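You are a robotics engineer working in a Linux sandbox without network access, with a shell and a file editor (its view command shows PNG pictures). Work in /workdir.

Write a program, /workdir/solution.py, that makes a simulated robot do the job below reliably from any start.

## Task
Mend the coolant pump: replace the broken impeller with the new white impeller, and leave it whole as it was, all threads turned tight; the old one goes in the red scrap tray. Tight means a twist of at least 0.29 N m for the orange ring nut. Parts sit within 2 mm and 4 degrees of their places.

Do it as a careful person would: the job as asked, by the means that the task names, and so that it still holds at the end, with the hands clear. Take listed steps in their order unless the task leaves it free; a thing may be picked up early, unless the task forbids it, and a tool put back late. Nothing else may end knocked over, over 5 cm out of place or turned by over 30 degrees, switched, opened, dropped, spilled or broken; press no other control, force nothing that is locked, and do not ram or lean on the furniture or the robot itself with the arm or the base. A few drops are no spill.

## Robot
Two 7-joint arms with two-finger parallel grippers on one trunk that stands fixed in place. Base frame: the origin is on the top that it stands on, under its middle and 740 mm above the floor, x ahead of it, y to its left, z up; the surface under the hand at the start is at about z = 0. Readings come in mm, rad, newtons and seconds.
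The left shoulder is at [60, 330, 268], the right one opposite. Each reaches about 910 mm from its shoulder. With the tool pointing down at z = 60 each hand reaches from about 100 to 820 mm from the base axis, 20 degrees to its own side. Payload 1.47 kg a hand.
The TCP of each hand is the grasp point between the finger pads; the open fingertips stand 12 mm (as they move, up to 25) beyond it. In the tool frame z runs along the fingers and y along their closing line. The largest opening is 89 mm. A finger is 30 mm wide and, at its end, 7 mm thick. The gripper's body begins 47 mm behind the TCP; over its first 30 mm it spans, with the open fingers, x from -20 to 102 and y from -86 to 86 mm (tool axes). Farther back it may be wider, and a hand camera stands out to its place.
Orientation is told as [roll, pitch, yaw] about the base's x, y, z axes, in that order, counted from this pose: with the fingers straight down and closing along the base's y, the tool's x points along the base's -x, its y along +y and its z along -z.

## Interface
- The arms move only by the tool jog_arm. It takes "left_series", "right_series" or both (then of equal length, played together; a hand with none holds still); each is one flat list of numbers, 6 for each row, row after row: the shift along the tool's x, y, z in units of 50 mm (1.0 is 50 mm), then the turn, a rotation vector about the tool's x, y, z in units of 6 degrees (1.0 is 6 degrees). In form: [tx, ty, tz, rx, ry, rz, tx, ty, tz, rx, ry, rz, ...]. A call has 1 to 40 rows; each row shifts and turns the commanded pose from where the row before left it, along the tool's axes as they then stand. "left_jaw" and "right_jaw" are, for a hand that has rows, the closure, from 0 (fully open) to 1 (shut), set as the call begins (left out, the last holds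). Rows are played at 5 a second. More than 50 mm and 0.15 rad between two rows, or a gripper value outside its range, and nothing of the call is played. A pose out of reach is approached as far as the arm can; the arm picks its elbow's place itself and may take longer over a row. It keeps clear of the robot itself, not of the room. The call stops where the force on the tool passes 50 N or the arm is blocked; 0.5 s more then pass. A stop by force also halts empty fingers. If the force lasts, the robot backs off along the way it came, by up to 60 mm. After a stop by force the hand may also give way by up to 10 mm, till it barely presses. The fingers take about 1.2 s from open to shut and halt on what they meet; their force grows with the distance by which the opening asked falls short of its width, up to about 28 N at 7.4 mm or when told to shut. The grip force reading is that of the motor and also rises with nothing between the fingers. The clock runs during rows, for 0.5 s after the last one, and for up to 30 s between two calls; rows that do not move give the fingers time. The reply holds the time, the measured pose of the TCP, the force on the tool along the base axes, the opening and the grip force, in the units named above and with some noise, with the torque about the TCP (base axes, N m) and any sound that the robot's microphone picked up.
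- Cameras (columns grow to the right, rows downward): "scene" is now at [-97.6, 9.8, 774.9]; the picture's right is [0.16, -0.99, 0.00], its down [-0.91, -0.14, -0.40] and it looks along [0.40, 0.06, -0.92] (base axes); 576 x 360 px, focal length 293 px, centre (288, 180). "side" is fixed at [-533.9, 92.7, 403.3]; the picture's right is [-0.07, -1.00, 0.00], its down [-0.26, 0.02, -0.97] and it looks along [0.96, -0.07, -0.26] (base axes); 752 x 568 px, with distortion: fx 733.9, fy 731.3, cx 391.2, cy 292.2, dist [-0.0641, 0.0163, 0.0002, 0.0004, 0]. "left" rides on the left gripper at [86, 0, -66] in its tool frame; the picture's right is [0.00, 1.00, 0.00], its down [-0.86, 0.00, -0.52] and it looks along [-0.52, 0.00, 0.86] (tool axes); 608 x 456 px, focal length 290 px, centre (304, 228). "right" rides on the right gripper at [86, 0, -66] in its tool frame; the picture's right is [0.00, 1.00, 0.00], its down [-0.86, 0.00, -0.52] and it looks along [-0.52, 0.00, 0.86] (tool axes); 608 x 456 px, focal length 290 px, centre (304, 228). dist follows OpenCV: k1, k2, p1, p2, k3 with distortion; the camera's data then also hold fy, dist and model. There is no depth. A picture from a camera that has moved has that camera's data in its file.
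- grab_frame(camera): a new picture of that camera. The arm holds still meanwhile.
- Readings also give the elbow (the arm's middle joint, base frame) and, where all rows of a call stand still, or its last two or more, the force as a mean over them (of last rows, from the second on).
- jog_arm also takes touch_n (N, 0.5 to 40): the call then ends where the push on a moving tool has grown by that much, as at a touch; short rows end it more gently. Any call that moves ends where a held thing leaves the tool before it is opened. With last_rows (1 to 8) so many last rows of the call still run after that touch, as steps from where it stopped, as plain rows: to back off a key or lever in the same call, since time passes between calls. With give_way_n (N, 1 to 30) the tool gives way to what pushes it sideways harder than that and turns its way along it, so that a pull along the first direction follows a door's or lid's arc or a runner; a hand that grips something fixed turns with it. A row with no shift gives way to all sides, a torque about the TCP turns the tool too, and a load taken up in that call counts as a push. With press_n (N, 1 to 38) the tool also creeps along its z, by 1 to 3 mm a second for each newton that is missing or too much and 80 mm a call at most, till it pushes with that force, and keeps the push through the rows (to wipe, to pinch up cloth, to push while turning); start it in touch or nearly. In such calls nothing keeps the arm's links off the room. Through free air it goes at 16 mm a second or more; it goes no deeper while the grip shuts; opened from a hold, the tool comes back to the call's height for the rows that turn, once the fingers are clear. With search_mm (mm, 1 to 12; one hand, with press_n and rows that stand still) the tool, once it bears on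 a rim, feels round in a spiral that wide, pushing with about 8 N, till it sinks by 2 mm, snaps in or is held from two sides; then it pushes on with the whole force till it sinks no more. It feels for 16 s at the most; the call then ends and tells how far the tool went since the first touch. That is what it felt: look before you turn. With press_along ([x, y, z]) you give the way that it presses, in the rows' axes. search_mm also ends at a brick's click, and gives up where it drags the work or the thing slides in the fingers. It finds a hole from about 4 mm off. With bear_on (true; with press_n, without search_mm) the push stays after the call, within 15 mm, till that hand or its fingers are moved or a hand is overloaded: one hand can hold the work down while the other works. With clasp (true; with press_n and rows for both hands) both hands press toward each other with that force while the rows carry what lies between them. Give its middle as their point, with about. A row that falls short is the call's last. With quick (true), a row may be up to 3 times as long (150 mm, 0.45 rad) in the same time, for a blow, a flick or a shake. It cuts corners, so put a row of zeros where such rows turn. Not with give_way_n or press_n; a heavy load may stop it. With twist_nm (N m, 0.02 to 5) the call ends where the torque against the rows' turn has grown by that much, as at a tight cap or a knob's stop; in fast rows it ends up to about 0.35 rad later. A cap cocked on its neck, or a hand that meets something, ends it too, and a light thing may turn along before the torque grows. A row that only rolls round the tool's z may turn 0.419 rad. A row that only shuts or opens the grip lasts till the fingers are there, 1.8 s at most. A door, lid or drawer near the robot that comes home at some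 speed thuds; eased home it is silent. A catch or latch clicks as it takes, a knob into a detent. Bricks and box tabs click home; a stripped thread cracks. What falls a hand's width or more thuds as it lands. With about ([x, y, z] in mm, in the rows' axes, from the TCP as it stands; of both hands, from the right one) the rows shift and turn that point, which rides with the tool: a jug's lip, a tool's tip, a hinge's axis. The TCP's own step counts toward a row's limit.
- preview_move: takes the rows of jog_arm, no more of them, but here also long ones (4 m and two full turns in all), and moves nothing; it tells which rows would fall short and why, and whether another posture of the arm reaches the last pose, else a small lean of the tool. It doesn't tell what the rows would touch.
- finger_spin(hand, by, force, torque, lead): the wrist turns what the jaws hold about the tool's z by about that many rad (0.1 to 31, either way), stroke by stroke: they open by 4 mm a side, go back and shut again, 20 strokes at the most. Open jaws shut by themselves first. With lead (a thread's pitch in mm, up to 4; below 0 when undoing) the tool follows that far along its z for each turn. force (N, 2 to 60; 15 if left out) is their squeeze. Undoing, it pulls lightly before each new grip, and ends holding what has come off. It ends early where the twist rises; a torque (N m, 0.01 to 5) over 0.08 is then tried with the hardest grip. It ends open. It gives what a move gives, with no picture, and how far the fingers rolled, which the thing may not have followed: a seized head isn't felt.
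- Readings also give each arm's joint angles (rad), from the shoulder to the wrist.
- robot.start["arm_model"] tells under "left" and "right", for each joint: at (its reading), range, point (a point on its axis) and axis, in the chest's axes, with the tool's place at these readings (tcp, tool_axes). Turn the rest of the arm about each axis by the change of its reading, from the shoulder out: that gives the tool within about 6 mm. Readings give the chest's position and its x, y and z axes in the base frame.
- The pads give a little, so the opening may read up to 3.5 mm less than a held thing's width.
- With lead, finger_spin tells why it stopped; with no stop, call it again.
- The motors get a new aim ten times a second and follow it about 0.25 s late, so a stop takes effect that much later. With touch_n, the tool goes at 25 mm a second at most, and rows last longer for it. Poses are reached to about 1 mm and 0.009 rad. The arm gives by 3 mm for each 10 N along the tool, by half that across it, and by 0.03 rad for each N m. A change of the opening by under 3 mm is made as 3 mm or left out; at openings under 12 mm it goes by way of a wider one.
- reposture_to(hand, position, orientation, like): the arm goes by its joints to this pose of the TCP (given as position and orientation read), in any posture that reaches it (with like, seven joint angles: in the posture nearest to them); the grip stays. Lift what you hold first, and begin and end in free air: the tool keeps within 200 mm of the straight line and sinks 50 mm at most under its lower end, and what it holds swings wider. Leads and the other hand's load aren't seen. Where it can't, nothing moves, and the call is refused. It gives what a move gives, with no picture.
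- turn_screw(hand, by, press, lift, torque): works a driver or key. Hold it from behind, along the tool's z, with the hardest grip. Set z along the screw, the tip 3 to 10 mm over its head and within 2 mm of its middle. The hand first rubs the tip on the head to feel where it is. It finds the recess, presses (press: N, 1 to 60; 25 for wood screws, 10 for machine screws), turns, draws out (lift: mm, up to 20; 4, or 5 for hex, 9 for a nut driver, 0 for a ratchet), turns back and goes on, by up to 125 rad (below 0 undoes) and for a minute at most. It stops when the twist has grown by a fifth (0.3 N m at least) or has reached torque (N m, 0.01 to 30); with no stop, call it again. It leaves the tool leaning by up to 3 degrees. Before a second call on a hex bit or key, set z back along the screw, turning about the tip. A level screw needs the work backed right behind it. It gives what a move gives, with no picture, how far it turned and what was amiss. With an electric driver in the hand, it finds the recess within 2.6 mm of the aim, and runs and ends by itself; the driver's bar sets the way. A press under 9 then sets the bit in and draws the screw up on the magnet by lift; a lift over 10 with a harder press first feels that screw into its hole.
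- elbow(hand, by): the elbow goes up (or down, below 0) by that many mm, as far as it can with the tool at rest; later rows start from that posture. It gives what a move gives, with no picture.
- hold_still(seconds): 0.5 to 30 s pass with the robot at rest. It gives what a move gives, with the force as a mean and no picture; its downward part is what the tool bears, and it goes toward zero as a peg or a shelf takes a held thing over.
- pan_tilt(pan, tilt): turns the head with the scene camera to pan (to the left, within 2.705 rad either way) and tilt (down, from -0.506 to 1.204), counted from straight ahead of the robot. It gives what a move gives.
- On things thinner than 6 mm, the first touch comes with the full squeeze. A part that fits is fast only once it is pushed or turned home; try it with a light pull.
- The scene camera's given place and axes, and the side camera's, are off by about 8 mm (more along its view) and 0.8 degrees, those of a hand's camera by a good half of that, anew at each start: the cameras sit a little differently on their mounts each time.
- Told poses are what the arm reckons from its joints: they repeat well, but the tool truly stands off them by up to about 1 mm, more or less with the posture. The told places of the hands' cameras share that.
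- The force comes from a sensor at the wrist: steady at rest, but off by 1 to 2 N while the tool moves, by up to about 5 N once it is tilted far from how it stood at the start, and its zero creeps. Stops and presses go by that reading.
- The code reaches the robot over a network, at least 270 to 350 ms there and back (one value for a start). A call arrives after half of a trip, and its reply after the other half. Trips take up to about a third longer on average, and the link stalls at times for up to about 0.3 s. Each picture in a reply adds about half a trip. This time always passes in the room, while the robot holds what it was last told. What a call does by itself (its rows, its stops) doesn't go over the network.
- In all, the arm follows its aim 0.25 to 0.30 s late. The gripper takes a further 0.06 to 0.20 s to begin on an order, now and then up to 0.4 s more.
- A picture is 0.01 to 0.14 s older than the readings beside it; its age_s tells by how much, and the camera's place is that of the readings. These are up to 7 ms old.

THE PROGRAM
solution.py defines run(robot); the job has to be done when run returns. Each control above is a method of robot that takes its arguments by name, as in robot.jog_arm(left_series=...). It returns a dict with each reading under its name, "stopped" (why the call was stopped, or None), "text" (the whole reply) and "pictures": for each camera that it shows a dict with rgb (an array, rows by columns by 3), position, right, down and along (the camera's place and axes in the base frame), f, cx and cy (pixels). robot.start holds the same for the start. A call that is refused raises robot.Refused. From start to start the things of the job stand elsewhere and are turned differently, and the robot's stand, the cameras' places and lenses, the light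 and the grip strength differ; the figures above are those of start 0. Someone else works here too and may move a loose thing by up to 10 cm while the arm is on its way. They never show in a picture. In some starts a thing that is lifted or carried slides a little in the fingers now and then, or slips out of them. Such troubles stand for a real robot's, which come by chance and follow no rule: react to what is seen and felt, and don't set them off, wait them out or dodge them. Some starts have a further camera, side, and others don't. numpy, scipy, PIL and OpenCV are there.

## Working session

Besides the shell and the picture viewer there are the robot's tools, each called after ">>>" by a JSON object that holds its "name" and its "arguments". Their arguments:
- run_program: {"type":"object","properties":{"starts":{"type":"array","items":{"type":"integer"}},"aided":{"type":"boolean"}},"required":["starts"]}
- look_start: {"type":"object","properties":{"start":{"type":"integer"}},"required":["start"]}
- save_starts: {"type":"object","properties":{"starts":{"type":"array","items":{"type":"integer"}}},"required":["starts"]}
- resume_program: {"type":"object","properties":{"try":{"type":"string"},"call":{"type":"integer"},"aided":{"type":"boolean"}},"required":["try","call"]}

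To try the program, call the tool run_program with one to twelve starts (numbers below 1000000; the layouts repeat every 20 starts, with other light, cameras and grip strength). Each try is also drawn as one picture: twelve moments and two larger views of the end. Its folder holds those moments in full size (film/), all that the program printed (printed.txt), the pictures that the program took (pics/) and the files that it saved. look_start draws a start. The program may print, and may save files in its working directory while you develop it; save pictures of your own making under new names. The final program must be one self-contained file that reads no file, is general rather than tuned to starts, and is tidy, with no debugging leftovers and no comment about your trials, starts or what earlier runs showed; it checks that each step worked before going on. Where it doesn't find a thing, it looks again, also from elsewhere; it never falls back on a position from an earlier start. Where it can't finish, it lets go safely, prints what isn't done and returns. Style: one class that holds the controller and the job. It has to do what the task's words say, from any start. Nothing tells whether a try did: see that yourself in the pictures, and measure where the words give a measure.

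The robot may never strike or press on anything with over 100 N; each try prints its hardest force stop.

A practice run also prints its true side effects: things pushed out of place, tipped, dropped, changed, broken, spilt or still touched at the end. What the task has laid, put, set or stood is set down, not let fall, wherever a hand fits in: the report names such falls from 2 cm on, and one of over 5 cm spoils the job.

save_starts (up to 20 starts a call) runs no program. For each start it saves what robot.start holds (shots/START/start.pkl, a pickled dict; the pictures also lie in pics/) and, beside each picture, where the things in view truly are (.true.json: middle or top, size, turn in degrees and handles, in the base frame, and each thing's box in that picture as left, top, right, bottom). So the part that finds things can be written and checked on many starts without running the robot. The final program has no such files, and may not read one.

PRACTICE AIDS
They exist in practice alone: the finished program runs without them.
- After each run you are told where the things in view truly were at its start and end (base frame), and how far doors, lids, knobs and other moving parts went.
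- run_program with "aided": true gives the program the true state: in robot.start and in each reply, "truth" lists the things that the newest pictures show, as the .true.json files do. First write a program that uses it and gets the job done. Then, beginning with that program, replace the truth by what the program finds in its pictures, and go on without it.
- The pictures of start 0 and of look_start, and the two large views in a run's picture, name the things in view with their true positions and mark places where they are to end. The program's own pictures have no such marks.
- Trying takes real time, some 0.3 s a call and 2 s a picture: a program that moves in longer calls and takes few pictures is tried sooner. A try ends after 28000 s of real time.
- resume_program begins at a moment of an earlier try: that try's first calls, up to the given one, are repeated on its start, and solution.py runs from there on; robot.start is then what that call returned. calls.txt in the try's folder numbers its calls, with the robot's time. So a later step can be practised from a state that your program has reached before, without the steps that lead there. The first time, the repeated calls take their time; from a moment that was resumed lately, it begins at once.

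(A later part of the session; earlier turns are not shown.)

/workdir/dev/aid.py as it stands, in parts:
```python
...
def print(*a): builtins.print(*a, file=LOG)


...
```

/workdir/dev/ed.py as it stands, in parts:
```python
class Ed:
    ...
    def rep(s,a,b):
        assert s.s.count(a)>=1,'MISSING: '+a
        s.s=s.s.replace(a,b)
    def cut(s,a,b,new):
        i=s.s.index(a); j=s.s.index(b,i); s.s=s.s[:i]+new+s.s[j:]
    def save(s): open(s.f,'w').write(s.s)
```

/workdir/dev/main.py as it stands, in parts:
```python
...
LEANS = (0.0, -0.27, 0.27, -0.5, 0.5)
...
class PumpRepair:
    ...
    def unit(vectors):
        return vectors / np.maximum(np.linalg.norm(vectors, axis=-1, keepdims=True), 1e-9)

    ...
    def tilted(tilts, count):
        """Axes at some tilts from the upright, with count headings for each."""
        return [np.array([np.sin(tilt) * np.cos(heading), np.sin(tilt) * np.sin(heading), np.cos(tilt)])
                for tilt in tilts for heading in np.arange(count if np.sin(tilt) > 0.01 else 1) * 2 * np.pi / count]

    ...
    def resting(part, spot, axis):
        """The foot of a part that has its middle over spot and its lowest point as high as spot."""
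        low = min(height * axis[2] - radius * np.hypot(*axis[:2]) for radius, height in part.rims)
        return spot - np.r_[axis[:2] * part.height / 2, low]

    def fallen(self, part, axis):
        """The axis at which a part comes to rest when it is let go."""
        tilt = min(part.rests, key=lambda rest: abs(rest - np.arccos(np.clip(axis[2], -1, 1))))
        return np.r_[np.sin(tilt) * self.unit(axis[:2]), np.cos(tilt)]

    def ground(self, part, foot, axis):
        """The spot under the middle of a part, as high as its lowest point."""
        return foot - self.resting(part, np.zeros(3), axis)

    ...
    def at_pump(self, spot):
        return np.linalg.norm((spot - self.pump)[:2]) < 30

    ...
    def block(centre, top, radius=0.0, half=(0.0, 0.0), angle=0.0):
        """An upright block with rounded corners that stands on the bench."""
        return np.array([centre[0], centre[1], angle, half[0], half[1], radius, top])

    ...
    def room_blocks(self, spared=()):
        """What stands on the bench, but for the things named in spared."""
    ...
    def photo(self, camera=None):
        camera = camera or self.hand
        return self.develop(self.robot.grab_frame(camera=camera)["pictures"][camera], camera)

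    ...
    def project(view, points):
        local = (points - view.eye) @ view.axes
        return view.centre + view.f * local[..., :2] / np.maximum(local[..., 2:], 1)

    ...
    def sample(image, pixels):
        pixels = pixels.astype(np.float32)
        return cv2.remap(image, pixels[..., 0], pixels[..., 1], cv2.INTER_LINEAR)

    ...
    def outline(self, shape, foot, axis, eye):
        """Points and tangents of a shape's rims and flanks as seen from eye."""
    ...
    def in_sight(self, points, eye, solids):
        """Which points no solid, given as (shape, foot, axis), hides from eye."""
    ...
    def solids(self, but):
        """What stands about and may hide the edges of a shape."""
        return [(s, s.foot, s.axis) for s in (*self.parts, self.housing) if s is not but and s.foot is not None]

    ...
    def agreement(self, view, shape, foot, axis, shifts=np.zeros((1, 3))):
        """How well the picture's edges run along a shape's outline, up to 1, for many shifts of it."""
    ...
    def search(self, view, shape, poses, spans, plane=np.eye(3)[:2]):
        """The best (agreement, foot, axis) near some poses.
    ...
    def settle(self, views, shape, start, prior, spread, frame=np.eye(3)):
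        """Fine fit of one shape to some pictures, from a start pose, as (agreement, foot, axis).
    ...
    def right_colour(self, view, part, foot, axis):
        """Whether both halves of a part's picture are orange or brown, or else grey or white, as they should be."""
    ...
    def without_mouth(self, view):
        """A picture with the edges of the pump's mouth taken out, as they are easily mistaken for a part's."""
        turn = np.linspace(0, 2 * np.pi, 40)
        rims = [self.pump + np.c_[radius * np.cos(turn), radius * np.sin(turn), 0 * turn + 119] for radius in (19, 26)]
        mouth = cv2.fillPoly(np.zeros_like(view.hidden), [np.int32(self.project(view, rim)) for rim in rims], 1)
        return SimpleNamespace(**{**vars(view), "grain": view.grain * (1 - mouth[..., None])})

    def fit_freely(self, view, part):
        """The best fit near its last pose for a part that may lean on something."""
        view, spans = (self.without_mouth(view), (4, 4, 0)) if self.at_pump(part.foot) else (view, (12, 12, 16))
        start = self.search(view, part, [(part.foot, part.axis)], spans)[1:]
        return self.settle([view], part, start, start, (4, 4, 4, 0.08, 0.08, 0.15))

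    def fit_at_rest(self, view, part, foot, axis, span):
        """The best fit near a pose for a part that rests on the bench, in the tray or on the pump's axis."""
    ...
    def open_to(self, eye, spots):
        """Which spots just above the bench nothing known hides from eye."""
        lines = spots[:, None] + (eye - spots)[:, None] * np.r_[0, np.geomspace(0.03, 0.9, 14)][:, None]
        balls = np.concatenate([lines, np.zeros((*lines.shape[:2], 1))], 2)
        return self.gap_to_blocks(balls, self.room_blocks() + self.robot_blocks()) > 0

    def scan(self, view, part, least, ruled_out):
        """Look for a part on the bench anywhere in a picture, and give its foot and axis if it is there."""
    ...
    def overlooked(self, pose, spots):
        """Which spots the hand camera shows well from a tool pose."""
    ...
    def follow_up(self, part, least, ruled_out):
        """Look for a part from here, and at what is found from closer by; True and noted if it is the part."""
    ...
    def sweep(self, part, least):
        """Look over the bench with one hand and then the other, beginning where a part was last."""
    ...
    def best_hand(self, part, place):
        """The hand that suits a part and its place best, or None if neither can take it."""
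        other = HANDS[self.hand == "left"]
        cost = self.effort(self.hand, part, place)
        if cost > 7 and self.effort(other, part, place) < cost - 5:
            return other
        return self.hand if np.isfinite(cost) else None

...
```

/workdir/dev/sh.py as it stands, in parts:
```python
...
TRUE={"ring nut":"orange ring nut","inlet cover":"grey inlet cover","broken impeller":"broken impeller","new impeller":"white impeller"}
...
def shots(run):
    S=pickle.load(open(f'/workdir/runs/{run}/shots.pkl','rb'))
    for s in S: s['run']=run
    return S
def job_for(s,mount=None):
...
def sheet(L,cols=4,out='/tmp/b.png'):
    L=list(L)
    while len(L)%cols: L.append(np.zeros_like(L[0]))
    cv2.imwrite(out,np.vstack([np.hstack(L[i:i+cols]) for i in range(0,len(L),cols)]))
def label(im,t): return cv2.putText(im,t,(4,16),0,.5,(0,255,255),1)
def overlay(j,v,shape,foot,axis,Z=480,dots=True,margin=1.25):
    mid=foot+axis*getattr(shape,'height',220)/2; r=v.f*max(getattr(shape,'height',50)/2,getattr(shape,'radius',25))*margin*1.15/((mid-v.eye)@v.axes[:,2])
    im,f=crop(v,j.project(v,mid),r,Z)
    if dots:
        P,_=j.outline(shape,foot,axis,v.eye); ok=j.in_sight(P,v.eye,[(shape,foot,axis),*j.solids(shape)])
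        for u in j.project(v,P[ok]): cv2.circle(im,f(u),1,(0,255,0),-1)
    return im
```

View /tmp/b.png

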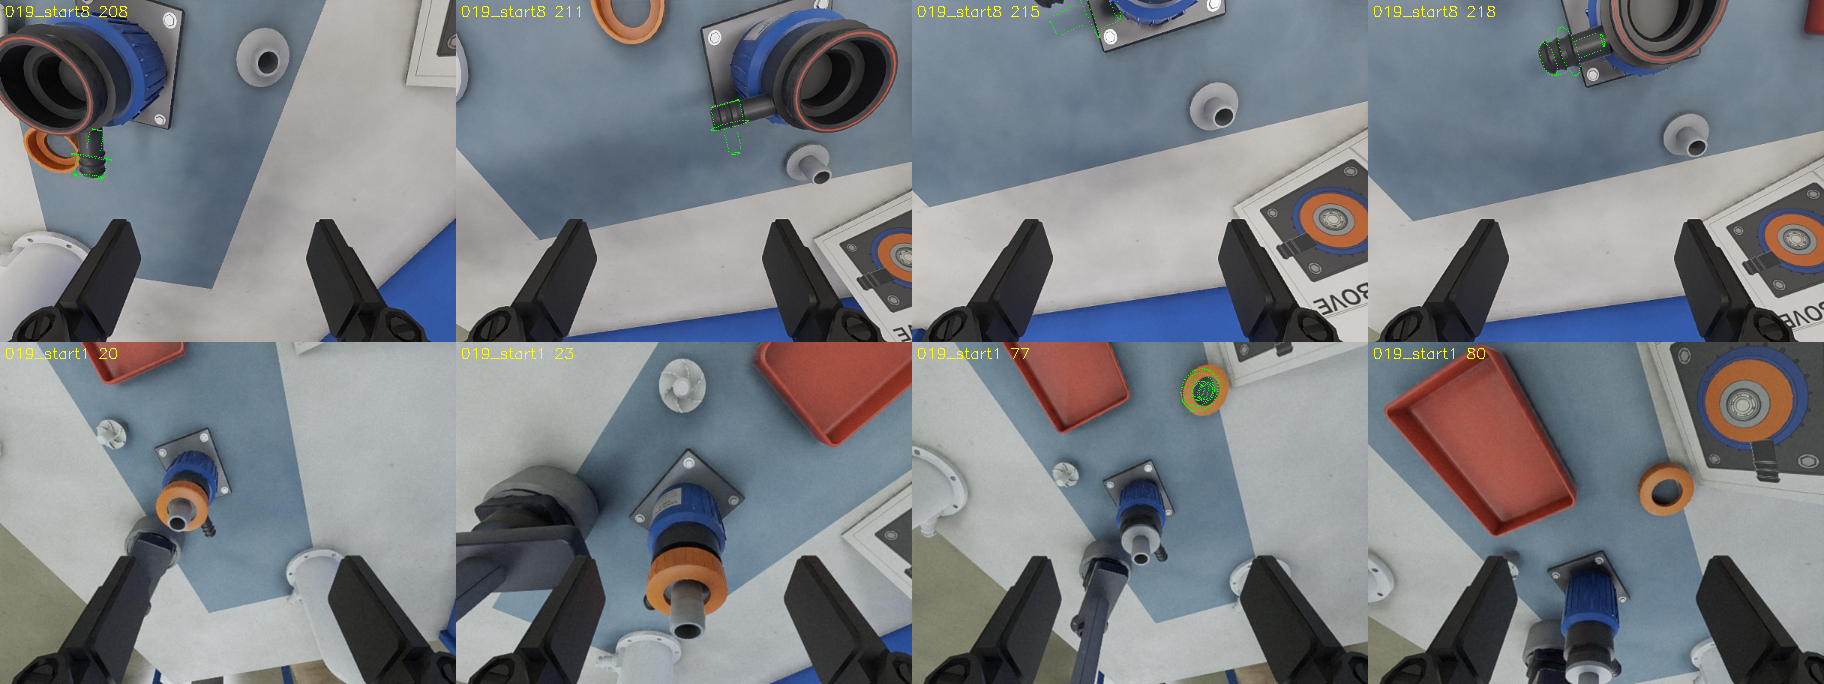

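```bash
cd /workdir; cat > /tmp/v9.py <<'E'
import sys,time,glob,os; sys.path.insert(0,'/workdir/dev')
from sh import *
def stats(j,view,part,foot,axis):
    rows, columns = np.argwhere(cv2.erode(part.section, np.ones((7, 7))))[::13].T
    heights, sides = rows / 4 - 10, columns / 4 * (-1) ** np.arange(len(rows))
    points = foot + np.outer(heights, axis) + np.outer(sides, j.unit(np.cross(axis, view.eye - foot)))
    pixels = j.project(view, points)[None]
    shown = j.in_sight(points, view.eye, j.solids(part)) & (j.sample(1 - view.hidden, pixels)[0] > 0)
    if shown.sum()<20: return None
    red, green, blue = j.sample(cv2.GaussianBlur(view.rgb + np.float32(1), (0, 0), 1.2), pixels)[0].T
    return np.percentile(green[shown],[25,50,85])/np.percentile(view.rgb,90)
if __name__=='__main__':
  R={}
  for run in sorted(os.path.basename(r) for r in glob.glob('runs/01[5689]_*')):
    try: S=shots(run)
    except Exception: continue
    for s in S:
        if s['camera']=='scene' or s['pump'] is None: continue
        j=None
        for name in ('new impeller','inlet cover'):
            foot,axis,place=s['parts'][name]; o=s['truth'].get(TRUE[name])
            if foot is None or not o or np.linalg.norm(foot+axis*(53 if name[0]=='n' else 41)/2-o['centre'])>2.5: continue
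            if j is None: j,v=job_for(s)
            p=j.new if name[0]=='n' else j.cover
            if j.at_pump(foot) and p is j.new and (j.cover.foot is None or j.at_pump(j.cover.foot)): continue
            st=stats(j,v,p,foot,axis)
            if st is not None and j.agreement(v,p,foot,axis)[0]>.3: R.setdefault((name,bool(j.at_pump(foot))),[]).append((*st,run,s['n']))
  for k,l in R.items():
    a=np.array([x[:3] for x in l]); print(k,len(l),'min',a.min(0),'p2',np.percentile(a,2,axis=0),'med',np.median(a,0), [(x[3],x[4],round(x[1],2)) for x in sorted(l,key=lambda x:x[1])[:4]])
  for s in [s for s in shots('019_start8') if s['n'] in (205,208,211,215,218)]:
    j,v=job_for(s); p=j.new; p.last=j.pump; p.foot=None; r=j.scan(v,p,.34,[]); print(s['n'],r and stats(j,v,p,*r))
E
timeout 550 python3 /tmp/v9.py
```

```text
('inlet cover', True) 568 min [0.14 0.25 0.4 ] p2 [0.17 0.35 0.47] med [0.37 0.51 0.65] [('019_start5', 23, np.float64(0.25)), ('015_start5', 23, np.float64(0.26)), ('015_start4', 203, np.float64(0.27)), ('016_start5', 23, np.float64(0.27))]
('new impeller', False) 568 min [0.26 0.33 0.58] p2 [0.4  0.49 0.65] med [0.66 0.75 0.88] [('015_start9', 74, np.float64(0.33)), ('015_start12', 114, np.float64(0.36)), ('015_start7', 81, np.float64(0.45)), ('016_start4', 144, np.float64(0.46))]
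('inlet cover', False) 491 min [0.11 0.2  0.43] p2 [0.2  0.34 0.49] med [0.55 0.64 0.77] [('016_start1', 121, np.float64(0.2)), ('016_start0', 125, np.float64(0.2)), ('016_start0', 122, np.float64(0.21)), ('019_start8', 208, np.float64(0.25))]
('new impeller', True) 25 min [0.13 0.2  0.53] p2 [0.17 0.24 0.55] med [0.42 0.53 0.76] [('015_start12', 135, np.float64(0.2)), ('015_start12', 129, np.float64(0.28)), ('015_start12', 149, np.float64(0.29)), ('019_start10', 348, np.float64(0.31))]
205 [0.39 0.46 0.81]
208 [0.26 0.31 0.47]
211 [0.31 0.39 0.6 ]
215 [0.4  0.53 0.64]
218 [0.29 0.35 0.52]
```

```bash
cd /workdir; cat dev/ed.py; cat > /tmp/v10.py <<'E'
import sys,time; sys.path.insert(0,'/workdir/dev')
from sh import *
L=[]
S=[s for s in shots('019_start1') if 'follow_up' in s['by'] and s['n']>100]
for s in S:
    o=s['truth'].get('grey inlet cover')
    if not o: continue
    j,v=job_for(s); p=j.cover; p.last=j.pump
    spot=np.array(o['centre'])*(1,1,0); out=[]
    for tilt in (0,.5,1,1.5,2,2.6):
        poses=[(j.resting(p,spot,a),a) for a in j.tilted([tilt],24)]
        sc,f,a=j.search(v,p,poses,(24,24,0)); p.foot,p.axis=f,a; s2,f2,a2=j.fit_freely(v,p); p.foot=None
        out.append((round(sc,2),round(s2,2),int(np.degrees(np.arccos(a2[2]))),int(np.linalg.norm(f2+a2*20.5-o['centre']))))
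    print(s['n'],j.open_to(v.eye,spot[None]+16*M.UP),[tuple(float(x) for x in t) for t in out])
    if len(L)<8: L.append(label(overlay(j,v,p,np.array(o['centre'])-20*M.UP,M.UP,300,False,2.5),str(s['n'])))
sheet(L,4)
E
timeout 550 python3 /tmp/v10.py
```

```text
class Ed:
    def __init__(s,f='/workdir/dev/main.py'): s.f=f; s.s=open(f).read()
    def rep(s,a,b):
        assert s.s.count(a)>=1,'MISSING: '+a
        s.s=s.s.replace(a,b)
    def cut(s,a,b,new):
        i=s.s.index(a); j=s.s.index(b,i); s.s=s.s[:i]+new+s.s[j:]
    def save(s): open(s.f,'w').write(s.s)
108 [ True] [(0.38, 0.4, 0.0, 10.0), (0.48, 0.49, 30.0, 4.0), (0.49, 0.59, 54.0, 4.0), (0.37, 0.39, 89.0, 13.0), (0.34, 0.33, 115.0, 31.0), (0.37, 0.44, 144.0, 38.0)]
111 [ True] [(0.01, 0.18, 0.0, 42.0), (0.06, 0.27, 27.0, 40.0), (0.07, 0.45, 57.0, 45.0), (0.01, 0.1, 87.0, 37.0), (0.04, 0.22, 114.0, 41.0), (0.07, 0.33, 146.0, 40.0)]
115 [ True] [(0.31, 0.37, 4.0, 6.0), (0.46, 0.5, 31.0, 8.0), (0.53, 0.63, 54.0, 4.0), (0.29, 0.3, 80.0, 36.0), (0.26, 0.29, 115.0, 36.0), (0.34, 0.47, 150.0, 38.0)]
119 [ True] [(0.1, 0.17, 1.0, 42.0), (0.18, 0.24, 25.0, 32.0), (0.21, 0.34, 57.0, 36.0), (0.21, 0.3, 81.0, 36.0), (0.11, 0.17, 114.0, 31.0), (0.15, 0.19, 147.0, 32.0)]
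123 [ True] [(0.42, 0.43, 2.0, 15.0), (0.38, 0.4, 34.0, 3.0), (0.5, 0.51, 58.0, 12.0), (0.32, 0.35, 87.0, 15.0), (0.28, 0.28, 112.0, 3.0), (0.35, 0.33, 148.0, 20.0)]
126 [ True] [(0.35, 0.4, 2.0, 8.0), (0.41, 0.41, 28.0, 5.0), (0.49, 0.58, 55.0, 7.0), (0.28, -0.04, 85.0, 42.0), (0.41, 0.34, 115.0, 31.0), (0.37, 0.35, 151.0, 16.0)]
129 [ True] [(0.0, 0.0, 0.0, 42.0), (0.0, 0.0, 28.0, 42.0), (0.0, 0.0, 57.0, 41.0), (0.0, 0.0, 85.0, 40.0), (0.0, 0.0, 114.0, 40.0), (0.0, 0.0, 148.0, 41.0)]
133 [ True] [(0.4, 0.34, 3.0, 22.0), (0.32, 0.56, 27.0, 38.0), (0.36, 0.27, 59.0, 18.0), (0.32, 0.36, 88.0, 24.0), (0.37, 0.3, 116.0, 24.0), (0.36, 0.34, 147.0, 18.0)]
136 [False] [(0.0, 0.0, 0.0, 49.0), (0.0, 0.0, 28.0, 49.0), (0.0, 0.0, 57.0, 49.0), (0.0, 0.0, 85.0, 48.0), (0.0, 0.0, 114.0, 51.0), (0.0, 0.0, 148.0, 53.0)]
139 [False] [(0.47, 0.5, 6.0, 21.0), (0.56, 0.49, 27.0, 24.0), (0.47, 0.44, 58.0, 27.0), (0.57, 0.55, 88.0, 25.0), (0.46, 0.63, 114.0, 22.0), (0.48, 0.55, 149.0, 31.0)]
142 [ True] [(0.0, 0.0, 0.0, 52.0), (0.0, 0.0, 28.0, 51.0), (0.0, 0.0, 57.0, 50.0), (0.0, 0.0, 85.0, 48.0), (0.0, 0.0, 114.0, 48.0), (0.0, 0.0, 148.0, 47.0)]
146 [ True] [(0.29, 0.27, 5.0, 19.0), (0.46, 0.46, 31.0, 5.0), (0.5, 0.48, 58.0, 21.0), (0.42, 0.42, 84.0, 4.0), (0.4, 0.4, 113.0, 19.0), (0.38, 0.37, 144.0, 20.0)]
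149 [ True] [(0.0, 0.0, 0.0, 43.0), (0.0, 0.0, 28.0, 46.0), (0.0, 0.0, 57.0, 50.0), (0.0, 0.0, 85.0, 49.0), (0.0, 0.0, 114.0, 48.0), (0.0, 0.0, 148.0, 48.0)]
168 [ True] [(0.0, 0.0, 0.0, 55.0), (0.0, 0.0, 28.0, 54.0), (0.0, 0.0, 57.0, 56.0), (0.0, 0.0, 85.0, 55.0), (0.0, 0.0, 114.0, 55.0), (0.0, 0.0, 148.0, 54.0)]
172 [ True] [(0.25, 0.23, 1.0, 17.0), (0.43, 0.46, 27.0, 19.0), (0.33, 0.38, 60.0, 23.0), (0.43, 0.56, 80.0, 37.0), (0.32, 0.32, 116.0, 31.0), (0.25, 0.33, 148.0, 46.0)]
175 [ True] [(0.16, 0.2, 1.0, 30.0), (0.24, 0.46, 28.0, 41.0), (0.17, 0.3, 56.0, 23.0), (0.07, 0.07, 85.0, 22.0), (0.12, 0.11, 117.0, 23.0), (0.12, 0.2, 147.0, 43.0)]
178 [ True] [(0.03, 0.03, 0.0, 24.0), (0.04, 0.04, 28.0, 12.0), (0.07, 0.01, 57.0, 34.0), (0.08, 0.08, 86.0, 13.0), (0.04, 0.0, 114.0, 18.0), (0.04, 0.0, 148.0, 30.0)]
182 [False] [(0.0, 0.0, 0.0, 56.0), (0.0, 0.0, 28.0, 56.0), (0.0, 0.0, 57.0, 59.0), (0.0, 0.0, 85.0, 58.0), (0.0, 0.0, 114.0, 58.0), (0.0, 0.0, 148.0, 58.0)]
185 [ True] [(0.0, 0.0, 0.0, 58.0), (0.0, 0.0, 28.0, 57.0), (0.0, 0.0, 57.0, 56.0), (0.0, 0.0, 85.0, 55.0), (0.0, 0.0, 114.0, 55.0), (0.0, 0.0, 148.0, 55.0)]
188 [ True] [(0.0, 0.0, 0.0, 41.0), (0.0, 0.0, 28.0, 40.0), (0.0, 0.0, 57.0, 46.0), (0.0, 0.0, 85.0, 45.0), (0.0, 0.0, 114.0, 46.0), (0.0, 0.0, 148.0, 45.0)]
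191 [ True] [(0.29, 0.3, 3.0, 20.0), (0.4, 0.46, 29.0, 19.0), (0.53, 0.57, 53.0, 3.0), (0.3, 0.32, 85.0, 35.0), (0.47, 0.52, 116.0, 35.0), (0.32, 0.34, 147.0, 16.0)]
195 [ True] [(0.4, 0.39, 3.0, 7.0), (0.51, 0.5, 23.0, 9.0), (0.66, 0.71, 56.0, 0.0), (0.42, 0.38, 92.0, 6.0), (0.35, 0.33, 119.0, 21.0), (0.45, 0.45, 152.0, 8.0)]
199 [ True] [(0.35, 0.42, 0.0, 9.0), (0.46, 0.47, 28.0, 14.0), (0.68, 0.72, 55.0, 0.0), (0.42, 0.41, 84.0, 4.0), (0.37, 0.4, 114.0, 19.0), (0.46, 0.44, 151.0, 6.0)]
203 [ True] [(0.39, 0.37, 4.0, 15.0), (0.5, 0.49, 23.0, 4.0), (0.69, 0.73, 56.0, 0.0), (0.43, 0.41, 91.0, 1.0), (0.39, 0.42, 117.0, 18.0), (0.45, 0.44, 151.0, 7.0)]
207 [ True] [(0.28, 0.32, 9.0, 12.0), (0.33, 0.32, 29.0, 8.0), (0.44, 0.45, 56.0, 32.0), (0.36, 0.37, 81.0, 33.0), (0.34, 0.51, 114.0, 36.0), (0.31, 0.31, 148.0, 17.0)]
210 [ True] [(0.41, 0.49, 7.0, 18.0), (0.46, 0.51, 31.0, 20.0), (0.53, 0.58, 55.0, 17.0), (0.37, 0.35, 88.0, 11.0), (0.31, 0.32, 113.0, 13.0), (0.32, 0.3, 143.0, 22.0)]
214 [ True] [(0.39, 0.41, 6.0, 6.0), (0.4, 0.43, 22.0, 6.0), (0.48, 0.58, 55.0, 1.0), (0.36, 0.39, 85.0, 29.0), (0.4, 0.3, 113.0, 33.0), (0.38, 0.4, 149.0, 10.0)]
217 [ True] [(0.28, 0.29, 7.0, 16.0), (0.41, 0.44, 31.0, 13.0), (0.47, 0.55, 53.0, 9.0), (0.38, 0.42, 92.0, 20.0), (0.32, 0.34, 118.0, 28.0), (0.35, 0.39, 141.0, 16.0)]
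220 [ True] [(0.41, 0.44, 3.0, 4.0), (0.47, 0.55, 34.0, 8.0), (0.6, 0.68, 54.0, 1.0), (0.41, 0.36, 87.0, 19.0), (0.27, 0.29, 116.0, 5.0), (0.39, 0.39, 146.0, 10.0)]
223 [False] [(0.0, 0.0, 0.0, 56.0), (0.0, 0.0, 28.0, 58.0), (0.0, 0.0, 57.0, 57.0), (0.0, 0.0, 85.0, 56.0), (0.0, 0.0, 114.0, 57.0), (0.0, 0.0, 148.0, 56.0)]
226 [ True] [(0.0, 0.0, 0.0, 53.0), (0.0, 0.0, 28.0, 52.0), (0.0, 0.0, 57.0, 51.0), (0.0, 0.0, 85.0, 49.0), (0.0, 0.0, 114.0, 49.0), (0.0, 0.0, 148.0, 51.0)]
230 [False] [(0.0, 0.0, 0.0, 43.0), (0.0, 0.0, 28.0, 53.0), (0.0, 0.0, 57.0, 56.0), (0.0, 0.0, 85.0, 55.0), (0.0, -0.0, 114.0, 54.0), (0.0, 0.0, 148.0, 54.0)]
238 [ True] [(0.41, 0.37, 2.0, 15.0), (0.4, 0.52, 38.0, 12.0), (0.58, 0.61, 55.0, 3.0), (0.33, 0.3, 87.0, 17.0), (0.29, 0.32, 115.0, 3.0), (0.37, 0.35, 152.0, 15.0)]
241 [ True] [(0.41, 0.4, 3.0, 13.0), (0.38, 0.36, 26.0, 20.0), (0.56, 0.57, 57.0, 9.0), (0.31, 0.34, 81.0, 24.0), (0.3, 0.35, 113.0, 35.0), (0.35, 0.34, 147.0, 12.0)]
244 [ True] [(0.0, 0.0, 0.0, 41.0), (0.0, 0.0, 28.0, 41.0), (0.0, 0.0, 57.0, 41.0), (0.0, 0.0, 85.0, 40.0), (0.0, 0.0, 114.0, 39.0), (0.0, 0.0, 148.0, 41.0)]
248 [ True] [(0.3, 0.28, 2.0, 29.0), (0.36, 0.35, 30.0, 15.0), (0.45, 0.48, 56.0, 8.0), (0.33, 0.29, 82.0, 30.0), (0.42, 0.35, 115.0, 28.0), (0.32, 0.27, 149.0, 8.0)]
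252 [ True] [(0.28, 0.31, 2.0, 10.0), (0.37, 0.36, 28.0, 13.0), (0.47, 0.5, 56.0, 9.0), (0.37, 0.29, 83.0, 26.0), (0.42, 0.33, 114.0, 26.0), (0.33, 0.32, 147.0, 17.0)]
255 [ True] [(0.36, 0.38, 0.0, 9.0), (0.44, 0.46, 31.0, 4.0), (0.63, 0.67, 56.0, 1.0), (0.36, 0.33, 93.0, 14.0), (0.33, 0.32, 113.0, 10.0), (0.44, 0.43, 150.0, 8.0)]
259 [ True] [(0.38, 0.42, 3.0, 21.0), (0.29, 0.29, 30.0, 7.0), (0.46, 0.46, 55.0, 14.0), (0.37, 0.36, 88.0, 9.0), (0.33, 0.37, 119.0, 28.0), (0.42, 0.33, 150.0, 30.0)]
263 [ True] [(0.0, 0.0, 0.0, 43.0), (0.0, 0.0, 28.0, 44.0), (0.0, 0.0, 57.0, 44.0), (0.0, 0.0, 85.0, 43.0), (0.0, 0.0, 114.0, 45.0), (0.0, 0.0, 148.0, 44.0)]
267 [ True] [(0.0, 0.0, 0.0, 54.0), (0.0, 0.0, 28.0, 53.0), (0.0, 0.0, 57.0, 52.0), (0.0, 0.0, 85.0, 53.0), (0.0, 0.0, 114.0, 53.0), (0.0, 0.0, 148.0, 52.0)]
270 [ True] [(0.24, 0.34, 4.0, 11.0), (0.44, 0.47, 28.0, 6.0), (0.5, 0.48, 58.0, 6.0), (0.31, 0.38, 79.0, 17.0), (0.27, 0.3, 112.0, 13.0), (0.39, 0.39, 149.0, 9.0)]
275 [ True] [(0.0, 0.0, 0.0, 54.0), (0.0, 0.0, 28.0, 53.0), (0.0, 0.0, 57.0, 52.0), (0.0, 0.0, 85.0, 53.0), (0.0, 0.0, 114.0, 53.0), (0.0, 0.0, 148.0, 52.0)]
278 [False] [(0.0, 0.0, 0.0, 51.0), (0.0, 0.0, 28.0, 51.0), (0.0, 0.0, 57.0, 51.0), (0.0, 0.0, 85.0, 50.0), (0.0, 0.0, 114.0, 50.0), (0.0, 0.0, 148.0, 48.0)]
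281 [ True] [(0.44, 0.42, 2.0, 7.0), (0.52, 0.57, 31.0, 30.0), (0.52, 0.49, 60.0, 9.0), (0.39, 0.39, 86.0, 2.0), (0.36, 0.36, 117.0, 16.0), (0.36, 0.35, 152.0, 35.0)]
295 [ True] [(0.36, 0.4, 4.0, 3.0), (0.47, 0.51, 31.0, 6.0), (0.47, 0.57, 54.0, 3.0), (0.33, 0.35, 89.0, 5.0), (0.35, 0.44, 112.0, 34.0), (0.39, 0.47, 144.0, 37.0)]
298 [ True] [(0.0, 0.0, 0.0, 46.0), (0.02, 0.28, 27.0, 38.0), (0.02, 0.38, 55.0, 43.0), (0.02, 0.15, 82.0, 37.0), (0.04, 0.24, 115.0, 44.0), (0.04, 0.33, 145.0, 40.0)]
302 [ True] [(0.33, 0.34, 3.0, 13.0), (0.37, 0.35, 30.0, 3.0), (0.61, 0.48, 57.0, 10.0), (0.5, 0.46, 87.0, 11.0), (0.44, 0.33, 112.0, 34.0), (0.31, 0.33, 148.0, 17.0)]
305 [ True] [(0.31, 0.33, 4.0, 6.0), (0.42, 0.44, 33.0, 8.0), (0.55, 0.6, 55.0, 2.0), (0.38, 0.38, 84.0, 15.0), (0.28, 0.28, 111.0, 22.0), (0.32, 0.31, 147.0, 18.0)]
308 [ True] [(0.0, 0.0, 0.0, 55.0), (0.0, 0.0, 28.0, 56.0), (0.0, 0.0, 57.0, 55.0), (0.0, 0.0, 85.0, 54.0), (0.0, 0.0, 114.0, 54.0), (0.0, 0.0, 148.0, 54.0)]
311 [ True] [(0.0, 0.0, 0.0, 48.0), (0.0, 0.0, 28.0, 50.0), (0.0, 0.0, 57.0, 49.0), (0.0, 0.0, 85.0, 50.0), (0.0, 0.0, 114.0, 50.0), (0.0, 0.0, 148.0, 52.0)]
315 [ True] [(0.0, 0.0, 0.0, 49.0), (0.0, 0.0, 28.0, 50.0), (0.0, 0.0, 57.0, 49.0), (0.0, 0.0, 85.0, 50.0), (0.0, 0.0, 114.0, 50.0), (0.0, 0.0, 148.0, 52.0)]
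318 [ True] [(0.0, 0.0, 0.0, 52.0), (0.0, 0.0, 28.0, 51.0), (0.0, 0.0, 57.0, 53.0), (0.0, 0.0, 85.0, 52.0), (0.0, 0.0, 114.0, 51.0), (0.0, 0.0, 148.0, 51.0)]
321 [ True] [(0.22, 0.21, 2.0, 11.0), (0.38, 0.38, 30.0, 16.0), (0.46, 0.48, 57.0, 10.0), (0.23, 0.23, 88.0, 19.0), (0.34, 0.28, 112.0, 33.0), (0.26, 0.27, 151.0, 15.0)]
324 [ True] [(0.29, 0.3, 2.0, 34.0), (0.49, 0.51, 37.0, 21.0), (0.46, 0.61, 49.0, 18.0), (0.37, 0.36, 80.0, 39.0), (0.42, 0.57, 122.0, 48.0), (0.36, 0.38, 150.0, 38.0)]
328 [False] [(0.13, 0.25, 0.0, 31.0), (0.27, 0.37, 32.0, 37.0), (0.38, 0.14, 57.0, 25.0), (0.19, 0.27, 86.0, 41.0), (0.11, 0.0, 114.0, 42.0), (0.17, 0.37, 148.0, 31.0)]
331 [ True] [(0.37, 0.36, 2.0, 17.0), (0.42, 0.52, 37.0, 19.0), (0.52, 0.52, 58.0, 14.0), (0.3, 0.29, 84.0, 31.0), (0.27, 0.25, 118.0, 15.0), (0.34, 0.32, 148.0, 29.0)]
335 [ True] [(0.22, 0.21, 1.0, 49.0), (0.22, 0.32, 27.0, 39.0), (0.22, 0.2, 52.0, 42.0), (0.16, 0.18, 85.0, 20.0), (0.24, 0.2, 114.0, 23.0), (0.23, 0.18, 151.0, 43.0)]
339 [ True] [(0.0, 0.05, 0.0, 48.0), (0.0, 0.16, 27.0, 53.0), (0.0, 0.17, 54.0, 53.0), (0.0, 0.0, 85.0, 42.0), (0.0, 0.03, 114.0, 49.0), (0.0, 0.13, 148.0, 50.0)]
342 [False] [(0.0, 0.0, 0.0, 46.0), (0.0, 0.0, 28.0, 45.0), (0.0, 0.0, 57.0, 44.0), (0.0, 0.0, 85.0, 44.0), (0.0, 0.0, 114.0, 45.0), (0.0, 0.0, 148.0, 44.0)]
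349 [ True] [(0.35, 0.35, 6.0, 5.0), (0.49, 0.54, 32.0, 7.0), (0.61, 0.67, 55.0, 1.0), (0.44, 0.36, 79.0, 13.0), (0.33, 0.38, 119.0, 26.0), (0.38, 0.41, 151.0, 7.0)]
352 [False] [(0.0, 0.0, 0.0, 58.0), (0.0, 0.0, 28.0, 57.0), (0.0, 0.0, 57.0, 56.0), (0.0, 0.0, 85.0, 59.0), (0.0, 0.0, 114.0, 59.0), (0.0, 0.0, 148.0, 59.0)]
355 [ True] [(0.41, 0.38, 2.0, 16.0), (0.49, 0.48, 27.0, 13.0), (0.39, 0.35, 54.0, 16.0), (0.25, 0.24, 88.0, 20.0), (0.3, 0.3, 112.0, 18.0), (0.33, 0.43, 148.0, 42.0)]
365 [False] [(0.0, 0.0, 0.0, 59.0), (0.0, 0.0, 28.0, 58.0), (0.0, 0.0, 57.0, 57.0), (0.0, 0.0, 85.0, 60.0), (0.0, 0.0, 114.0, 60.0), (0.0, 0.0, 148.0, 60.0)]
369 [ True] [(0.0, 0.0, 0.0, 53.0), (0.0, 0.0, 28.0, 52.0), (0.0, 0.0, 57.0, 54.0), (0.0, 0.0, 85.0, 53.0), (0.0, 0.0, 114.0, 56.0), (0.0, 0.0, 148.0, 56.0)]
373 [ True] [(0.34, 0.22, 6.0, 31.0), (0.25, 0.36, 32.0, 27.0), (0.31, 0.22, 48.0, 34.0), (0.39, 0.42, 85.0, 19.0), (0.35, 0.41, 110.0, 21.0), (0.46, 0.32, 143.0, 19.0)]
376 [False] [(0.0, 0.0, 0.0, 46.0), (0.0, 0.0, 28.0, 45.0), (0.0, 0.0, 57.0, 45.0), (0.0, 0.0, 85.0, 45.0), (0.0, 0.0, 114.0, 46.0), (0.0, 0.0, 148.0, 45.0)]
380 [False] [(0.0, 0.0, 0.0, 52.0), (0.0, 0.0, 28.0, 52.0), (0.0, 0.0, 57.0, 52.0), (0.0, 0.0, 85.0, 51.0), (0.0, 0.0, 114.0, 51.0), (0.0, 0.0, 148.0, 50.0)]
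384 [False] [(0.36, 0.47, 5.0, 38.0), (0.27, 0.25, 25.0, 8.0), (0.37, 0.38, 46.0, 20.0), (0.24, 0.25, 81.0, 18.0), (0.33, 0.33, 116.0, 10.0), (0.34, 0.28, 149.0, 10.0)]
388 [ True] [(0.46, 0.51, 4.0, 20.0), (0.68, 0.57, 29.0, 2.0), (0.57, 0.54, 52.0, 20.0), (0.6, 0.27, 86.0, 30.0), (0.57, 0.52, 115.0, 21.0), (0.56, 0.54, 146.0, 27.0)]
391 [ True] [(0.32, 0.43, 2.0, 43.0), (0.35, 0.38, 35.0, 17.0), (0.44, 0.46, 54.0, 6.0), (0.29, 0.35, 81.0, 14.0), (0.45, 0.59, 113.0, 36.0), (0.26, 0.27, 148.0, 16.0)]
395 [ True] [(0.39, 0.38, 3.0, 4.0), (0.42, 0.41, 25.0, 11.0), (0.51, 0.6, 55.0, 4.0), (0.3, 0.26, 82.0, 8.0), (0.35, 0.31, 113.0, 45.0), (0.39, 0.42, 151.0, 14.0)]
398 [ True] [(0.39, 0.41, 2.0, 4.0), (0.44, 0.5, 36.0, 7.0), (0.57, 0.61, 54.0, 2.0), (0.45, 0.4, 81.0, 13.0), (0.28, 0.29, 115.0, 18.0), (0.38, 0.38, 150.0, 12.0)]
401 [False] [(0.0, 0.03, 0.0, 47.0), (0.0, 0.0, 28.0, 45.0), (0.0, 0.0, 57.0, 55.0), (0.0, 0.02, 85.0, 55.0), (0.0, 0.02, 114.0, 56.0), (0.0, 0.0, 148.0, 57.0)]
404 [ True] [(0.36, 0.36, 2.0, 10.0), (0.51, 0.5, 28.0, 5.0), (0.54, 0.64, 54.0, 1.0), (0.33, 0.38, 80.0, 19.0), (0.35, 0.37, 117.0, 9.0), (0.44, 0.43, 151.0, 18.0)]
408 [ True] [(0.4, 0.45, 5.0, 9.0), (0.49, 0.47, 29.0, 8.0), (0.62, 0.66, 55.0, 6.0), (0.35, 0.36, 82.0, 13.0), (0.37, 0.4, 117.0, 23.0), (0.5, 0.49, 146.0, 9.0)]
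411 [ True] [(0.4, 0.44, 5.0, 10.0), (0.54, 0.52, 32.0, 11.0), (0.64, 0.7, 55.0, 1.0), (0.4, 0.44, 89.0, 14.0), (0.39, 0.43, 118.0, 31.0), (0.51, 0.51, 148.0, 10.0)]
414 [ True] [(0.37, 0.4, 2.0, 12.0), (0.51, 0.53, 29.0, 13.0), (0.64, 0.67, 56.0, 2.0), (0.4, 0.38, 84.0, 12.0), (0.41, 0.43, 115.0, 41.0), (0.46, 0.43, 150.0, 8.0)]
417 [ True] [(0.41, 0.4, 5.0, 26.0), (0.48, 0.55, 36.0, 17.0), (0.65, 0.67, 56.0, 6.0), (0.45, 0.41, 84.0, 32.0), (0.48, 0.47, 116.0, 19.0), (0.48, 0.51, 147.0, 13.0)]
426 [ True] [(0.36, 0.35, 0.0, 11.0), (0.48, 0.44, 29.0, 12.0), (0.62, 0.65, 56.0, 1.0), (0.4, 0.38, 85.0, 7.0), (0.4, 0.5, 117.0, 41.0), (0.43, 0.38, 150.0, 9.0)]
429 [False] [(0.27, 0.23, 2.0, 24.0), (0.27, 0.27, 35.0, 21.0), (0.34, 0.24, 53.0, 36.0), (0.37, 0.3, 84.0, 32.0), (0.37, 0.36, 114.0, 31.0), (0.25, 0.21, 149.0, 31.0)]
432 [ True] [(0.0, 0.0, 0.0, 53.0), (0.0, 0.0, 28.0, 52.0), (0.0, 0.0, 57.0, 51.0), (0.0, 0.0, 85.0, 53.0), (0.0, 0.0, 114.0, 52.0), (0.0, 0.0, 148.0, 54.0)]
436 [ True] [(0.11, 0.12, 0.0, 27.0), (0.12, 0.14, 28.0, 42.0), (0.1, 0.13, 56.0, 28.0), (0.11, 0.11, 86.0, 26.0), (0.13, 0.13, 113.0, 26.0), (0.05, 0.12, 147.0, 33.0)]
439 [ True] [(0.11, 0.1, 1.0, 30.0), (0.09, 0.13, 28.0, 29.0), (0.09, 0.1, 56.0, 44.0), (0.07, 0.08, 85.0, 36.0), (0.13, 0.12, 113.0, 29.0), (0.05, 0.09, 149.0, 38.0)]
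446 [ True] [(0.28, 0.29, 4.0, 20.0), (0.43, 0.46, 36.0, 1.0), (0.44, 0.56, 54.0, 4.0), (0.3, 0.37, 92.0, 12.0), (0.26, 0.29, 120.0, 3.0), (0.31, 0.32, 151.0, 13.0)]
449 [ True] [(0.36, 0.34, 3.0, 16.0), (0.38, 0.37, 33.0, 12.0), (0.58, 0.66, 55.0, 1.0), (0.4, 0.42, 84.0, 14.0), (0.31, 0.32, 111.0, 45.0), (0.33, 0.31, 146.0, 15.0)]
453 [ True] [(0.29, 0.36, 4.0, 30.0), (0.52, 0.54, 37.0, 22.0), (0.46, 0.56, 48.0, 20.0), (0.36, 0.33, 84.0, 17.0), (0.42, 0.45, 114.0, 34.0), (0.33, 0.31, 144.0, 15.0)]
457 [False] [(0.0, 0.0, 0.0, 38.0), (0.0, 0.0, 28.0, 39.0), (0.0, 0.0, 57.0, 39.0), (0.0, 0.0, 85.0, 38.0), (0.0, 0.0, 114.0, 37.0), (0.0, 0.0, 148.0, 36.0)]
460 [False] [(0.0, 0.0, 0.0, 39.0), (0.0, 0.0, 28.0, 39.0), (0.0, 0.0, 57.0, 39.0), (0.0, 0.0, 85.0, 39.0), (0.0, 0.0, 114.0, 39.0), (0.0, 0.0, 148.0, 40.0)]
463 [False] [(0.0, 0.0, 0.0, 38.0), (0.0, 0.0, 28.0, 39.0), (0.0, 0.0, 57.0, 39.0), (0.0, 0.0, 85.0, 38.0), (0.0, 0.0, 114.0, 37.0), (0.0, 0.0, 148.0, 36.0)]
466 [ True] [(0.0, 0.0, 0.0, 40.0), (0.0, 0.0, 28.0, 41.0), (0.0, 0.0, 57.0, 41.0), (0.0, 0.0, 85.0, 40.0), (0.0, 0.0, 114.0, 39.0), (0.0, 0.0, 148.0, 44.0)]
469 [ True] [(0.0, 0.0, 0.0, 29.0), (0.0, 0.0, 28.0, 45.0), (0.0, 0.0, 57.0, 35.0), (0.0, 0.02, 85.0, 51.0), (0.0, 0.01, 114.0, 44.0), (0.0, 0.0, 148.0, 44.0)]
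473 [ True] [(0.41, 0.42, 1.0, 19.0), (0.45, 0.43, 30.0, 15.0), (0.41, 0.42, 53.0, 14.0), (0.49, 0.32, 91.0, 34.0), (0.38, 0.38, 112.0, 22.0), (0.36, 0.38, 146.0, 28.0)]
476 [False] [(0.31, 0.5, 5.0, 29.0), (0.55, 0.5, 18.0, 33.0), (0.44, 0.46, 56.0, 36.0), (0.54, 0.53, 86.0, 31.0), (0.52, 0.54, 109.0, 38.0), (0.46, 0.44, 151.0, 35.0)]
479 [ True] [(0.29, 0.3, 2.0, 25.0), (0.32, 0.32, 29.0, 23.0), (0.35, 0.41, 55.0, 10.0), (0.37, 0.36, 83.0, 20.0), (0.33, 0.08, 114.0, 33.0), (0.39, 0.09, 149.0, 40.0)]
482 [ True] [(0.0, 0.0, 0.0, 38.0), (0.0, 0.0, 28.0, 39.0), (0.0, 0.0, 57.0, 38.0), (0.0, 0.0, 85.0, 37.0), (0.0, 0.0, 114.0, 37.0), (0.0, 0.0, 148.0, 36.0)]
486 [False] [(0.0, 0.0, 0.0, 52.0), (0.0, 0.0, 28.0, 52.0), (0.0, 0.0, 57.0, 51.0), (0.0, 0.0, 85.0, 50.0), (0.0, 0.0, 114.0, 50.0), (0.0, 0.0, 148.0, 49.0)]
490 [ True] [(0.26, 0.23, 4.0, 19.0), (0.27, 0.28, 24.0, 30.0), (0.2, 0.19, 55.0, 6.0), (0.38, 0.31, 86.0, 18.0), (0.28, 0.24, 113.0, 14.0), (0.3, 0.34, 142.0, 36.0)]
```

View /tmp/b.png

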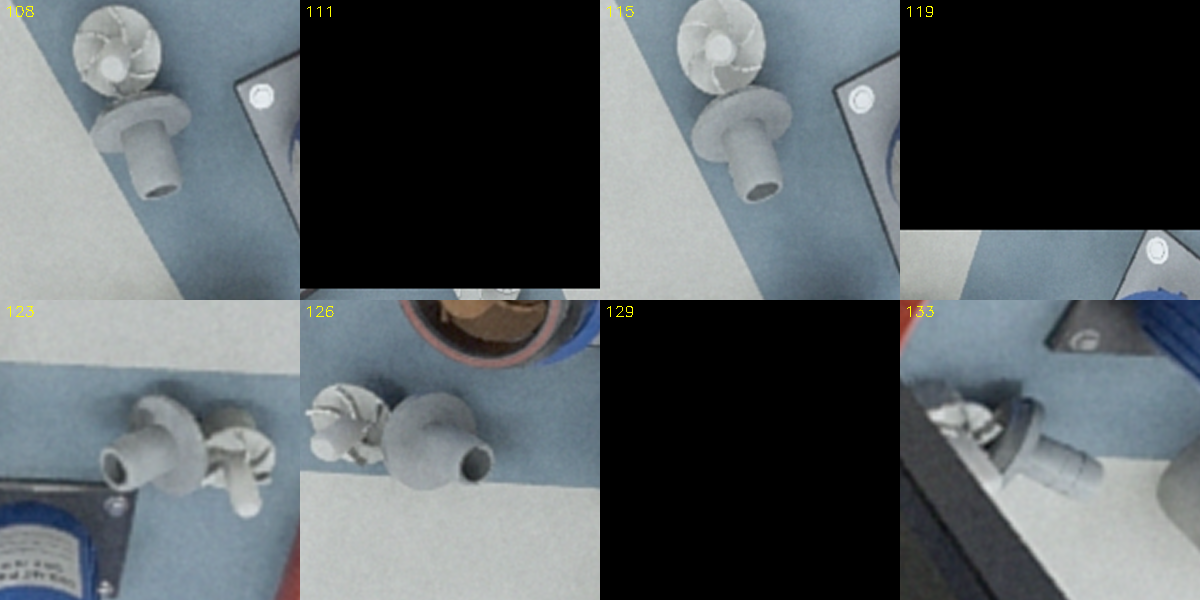

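```bash
cd /workdir; cp dev/main.py dev/main_v3a.py; cat > /tmp/e.py <<'E'
import sys; sys.path.insert(0,'/workdir/dev')
from ed import Ed
e=Ed()
e.rep('''LEANS = (0.0, -0.27, 0.27, -0.5, 0.5)
''','''LEANS = (0.0, -0.27, 0.27, -0.5, 0.5)
MORE_LEANS = (-0.14, 0.14, -0.39, 0.39, -0.65, 0.65, -0.8, 0.8)
PROPPED = (0.45, 0.9, 1.6, 2.6)
''')
e.rep('''        self.mount = {}
''','''        self.leans = LEANS
        self.mount = {}
''')
e.rep("LEANS if leans is None else leans","self.leans if leans is None else leans")
e.rep("leans = LEANS if upright else","leans = self.leans if upright else")
e.rep('''        """Pick a part up by its shank, or roughly if it lies so that neither hand can do that."""
        hand = self.best_hand(part, place)
        if not hand and part.axis[2] < 0.95:
            self.rough = True
''','''        """Pick a part up by its shank; if neither hand can, lean further and take a toppled one roughly."""
        hand = self.best_hand(part, place)
        if not hand:
            self.rough, self.leans = part.axis[2] < 0.95, LEANS + MORE_LEANS
''')
e.rep('''            self.fixtures["leaflet"] = [
                self.block((a + b) / 2 + back * (front + 165) / 2, top, 0, ((165 - front) / 2, 218),
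                           np.arctan2(back[1], back[0]))
                for front, top in ((-46, 45), (-18, 90), (10, 135), (38, 180), (66, 225), (94, 270))]
''','''            self.fixtures["leaflet"] = [
                self.block((a + b) / 2 + back * (front + 165) / 2, top, 0, ((165 - front) / 2, 218),
                           np.arctan2(back[1], back[0]))
                for front, top in np.linspace((-46, 22), (112, 270), 12)]
''')
e.cut('''    def fit_freely(''','''    def fit_at_rest(''','''    def fit_freely(self, view, part, foot, axis):
        """The best fit near a pose for a part that may lean on something."""
        view, spans = (self.without_mouth(view), (4, 4, 0)) if self.at_pump(foot) else (view, (12, 12, 16))
        start = self.search(view, part, [(foot, axis)], spans)[1:]
        return self.settle([view], part, start, start, (4, 4, 4, 0.08, 0.08, 0.15))

''')
e.rep('''            score, foot, axis = self.fit_freely(view, part)
            fits.append((score - 0.1, foot, axis))
''','''            score, foot, axis = self.fit_freely(view, part, part.foot, part.axis)
            at_rest = part.axis @ self.fallen(part, part.axis) > np.cos(0.1)
            fits.append((score - 0.1 * at_rest, foot, axis))
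''')
e.rep('''    def scan(self, view, part, least, ruled_out):
        """Look for a part on the bench anywhere in a picture, and give its foot and axis if it is there."""
''','''    def scan(self, view, part, tilts, least, ruled_out):
        """Look for a part at some tilts anywhere on the bench in a picture; its foot and axis if it is there."""
''')
e.cut('''        taken = self.room_blocks(["pump"])''','''    def overlooked(''','''        best = (least, None)
        for spot, tilt in itertools.product(plane[peaks][np.argsort(-curly[peaks])[:8]] * (1, 1, 0), tilts):
            poses = [(self.resting(part, spot, axis), axis) for axis in self.tilted([tilt], 24)]
            score, *pose = self.search(view, part, poses, (24, 24, 0))
            if score > best[0] - 0.12 and self.right_colour(view, part, *pose):
                propped = tilt in PROPPED
                score, *pose = self.fit_freely(view, part, *pose) if propped else self.fit_at_rest(view, part, *pose, 4)
                score, middle = score - 0.06 * propped, np.r_[self.ground(part, *pose)[:2], 16]
                fresh = all(np.linalg.norm((middle - lead)[:2]) > 12 for lead in ruled_out)
                if score > best[0] and fresh and self.open_to(view.eye, middle[None])[0]:
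                    best = score, pose
        return best[1]

''')
e.rep("def follow_up(self, part, least, ruled_out):","def follow_up(self, part, tilts, least, ruled_out):")
e.rep("self.scan(self.photo(), part, least","self.scan(self.photo(), part, tilts, least")
e.rep("def sweep(self, part, least):","def sweep(self, part, tilts, least):")
e.rep("self.follow_up(part, least, ruled_out)","self.follow_up(part, tilts, least, ruled_out)")
e.rep('''        if not any(self.sweep(part, part.faint + margin) for margin in (0.12, 0.04)):
''','''        if not (self.sweep(part, (0,) if part.last is None else part.rests, part.faint + 0.12)
                or self.sweep(part, part.rests + PROPPED, part.faint + 0.04)):
''')
e.rep('''if part is self.nut and place == "bench" and self.at_pump''','''if part is self.nut and self.at_pump''')
e.save()
E
python3 /tmp/e.py; cat > /tmp/v11.py <<'E'
import sys,time; sys.path.insert(0,'/workdir/dev')
from sh import *
for run,name,lo,hi in (('019_start8','new',200,230),('019_start1','cover',100,260)):
  hit=miss=false=0; F=[]
  for s in [s for s in shots(run) if 'follow_up' in s['by'] and lo<s['n']<hi]:
    j,v=job_for(s); p=getattr(j,name); p.last=j.pump; p.foot=None; t=time.time()
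    r=j.scan(v,p,p.rests+M.PROPPED,p.faint+.04,[]); o=s['truth'].get(TRUE[p.name])
    if r:
        mid=r[0]+r[1]*p.height/2
        if o and np.linalg.norm(mid-o['centre'])<15: hit+=1
        else: false+=1; F.append((s['n'],mid.round().tolist()))
    else: miss+=1
  print(run,hit,miss,false,F,time.time()-t)
E
timeout 550 python3 /tmp/v11.py
```

```text
019_start8 0 0 5 [(205, [197.0, -40.0, 26.0]), (208, [205.0, 58.0, 17.0]), (211, [130.0, -49.0, 32.0]), (215, [182.0, -37.0, 17.0]), (218, [180.0, -54.0, 20.0])] 5.656918048858643
019_start1 6 19 14 [(126, [-213.0, 165.0, 16.0]), (168, [96.0, -23.0, 18.0]), (178, [211.0, -168.0, 16.0]), (182, [-236.0, -611.0, 18.0]), (185, [-534.0, -443.0, 23.0]), (188, [7.0, -375.0, 38.0]), (207, [-212.0, 51.0, 18.0]), (210, [15.0, 291.0, 22.0]), (214, [158.0, -58.0, 16.0]), (220, [-175.0, -54.0, 18.0]), (238, [-83.0, -122.0, 18.0]), (241, [-82.0, -121.0, 18.0]), (248, [-166.0, 62.0, 18.0]), (252, [-166.0, 61.0, 18.0])] 6.29884147644043
```

```bash
cd /workdir; cat > /tmp/v12.py <<'E'
import sys,time; sys.path.insert(0,'/workdir/dev')
from sh import *
L=[]
def draw(j,v,im):
    for x,y,a,l,d,r,top in j.fixtures['pump']:
        t=np.linspace(0,2*np.pi,60); c,s=np.cos(a),np.sin(a)
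        u=np.sign(np.cos(t))*l+r*np.cos(t); w=np.sign(np.sin(t))*d+r*np.sin(t)
        P=np.c_[x+c*u-s*w,y+s*u+c*w,0*t+top]
        cv2.polylines(im,[np.int32(j.project(v,P))],True,(0,255,255),1)
for run,ns in (('019_start8',(205,208,211,218)),('019_start1',(168,214))):
  for s in [s for s in shots(run) if s['n'] in ns]:
    j,v=job_for(s); p=j.new if '8' in run[-1] else j.cover; p.last=j.pump; p.foot=None
    r=j.scan(v,p,p.rests+M.PROPPED,p.faint+.04,[]); im=v.rgb[:,:,::-1].copy(); draw(j,v,im)
    if r:
        P,_=j.outline(p,*r,v.eye)
        for u in j.project(v,P): cv2.circle(im,tuple(np.int32(u).tolist()),0,(0,255,0),-1)
    L.append(label(im,f"{run} {s['n']}"))
sheet(L,3)
E
python3 /tmp/v12.py
```

```text
(no output)
```

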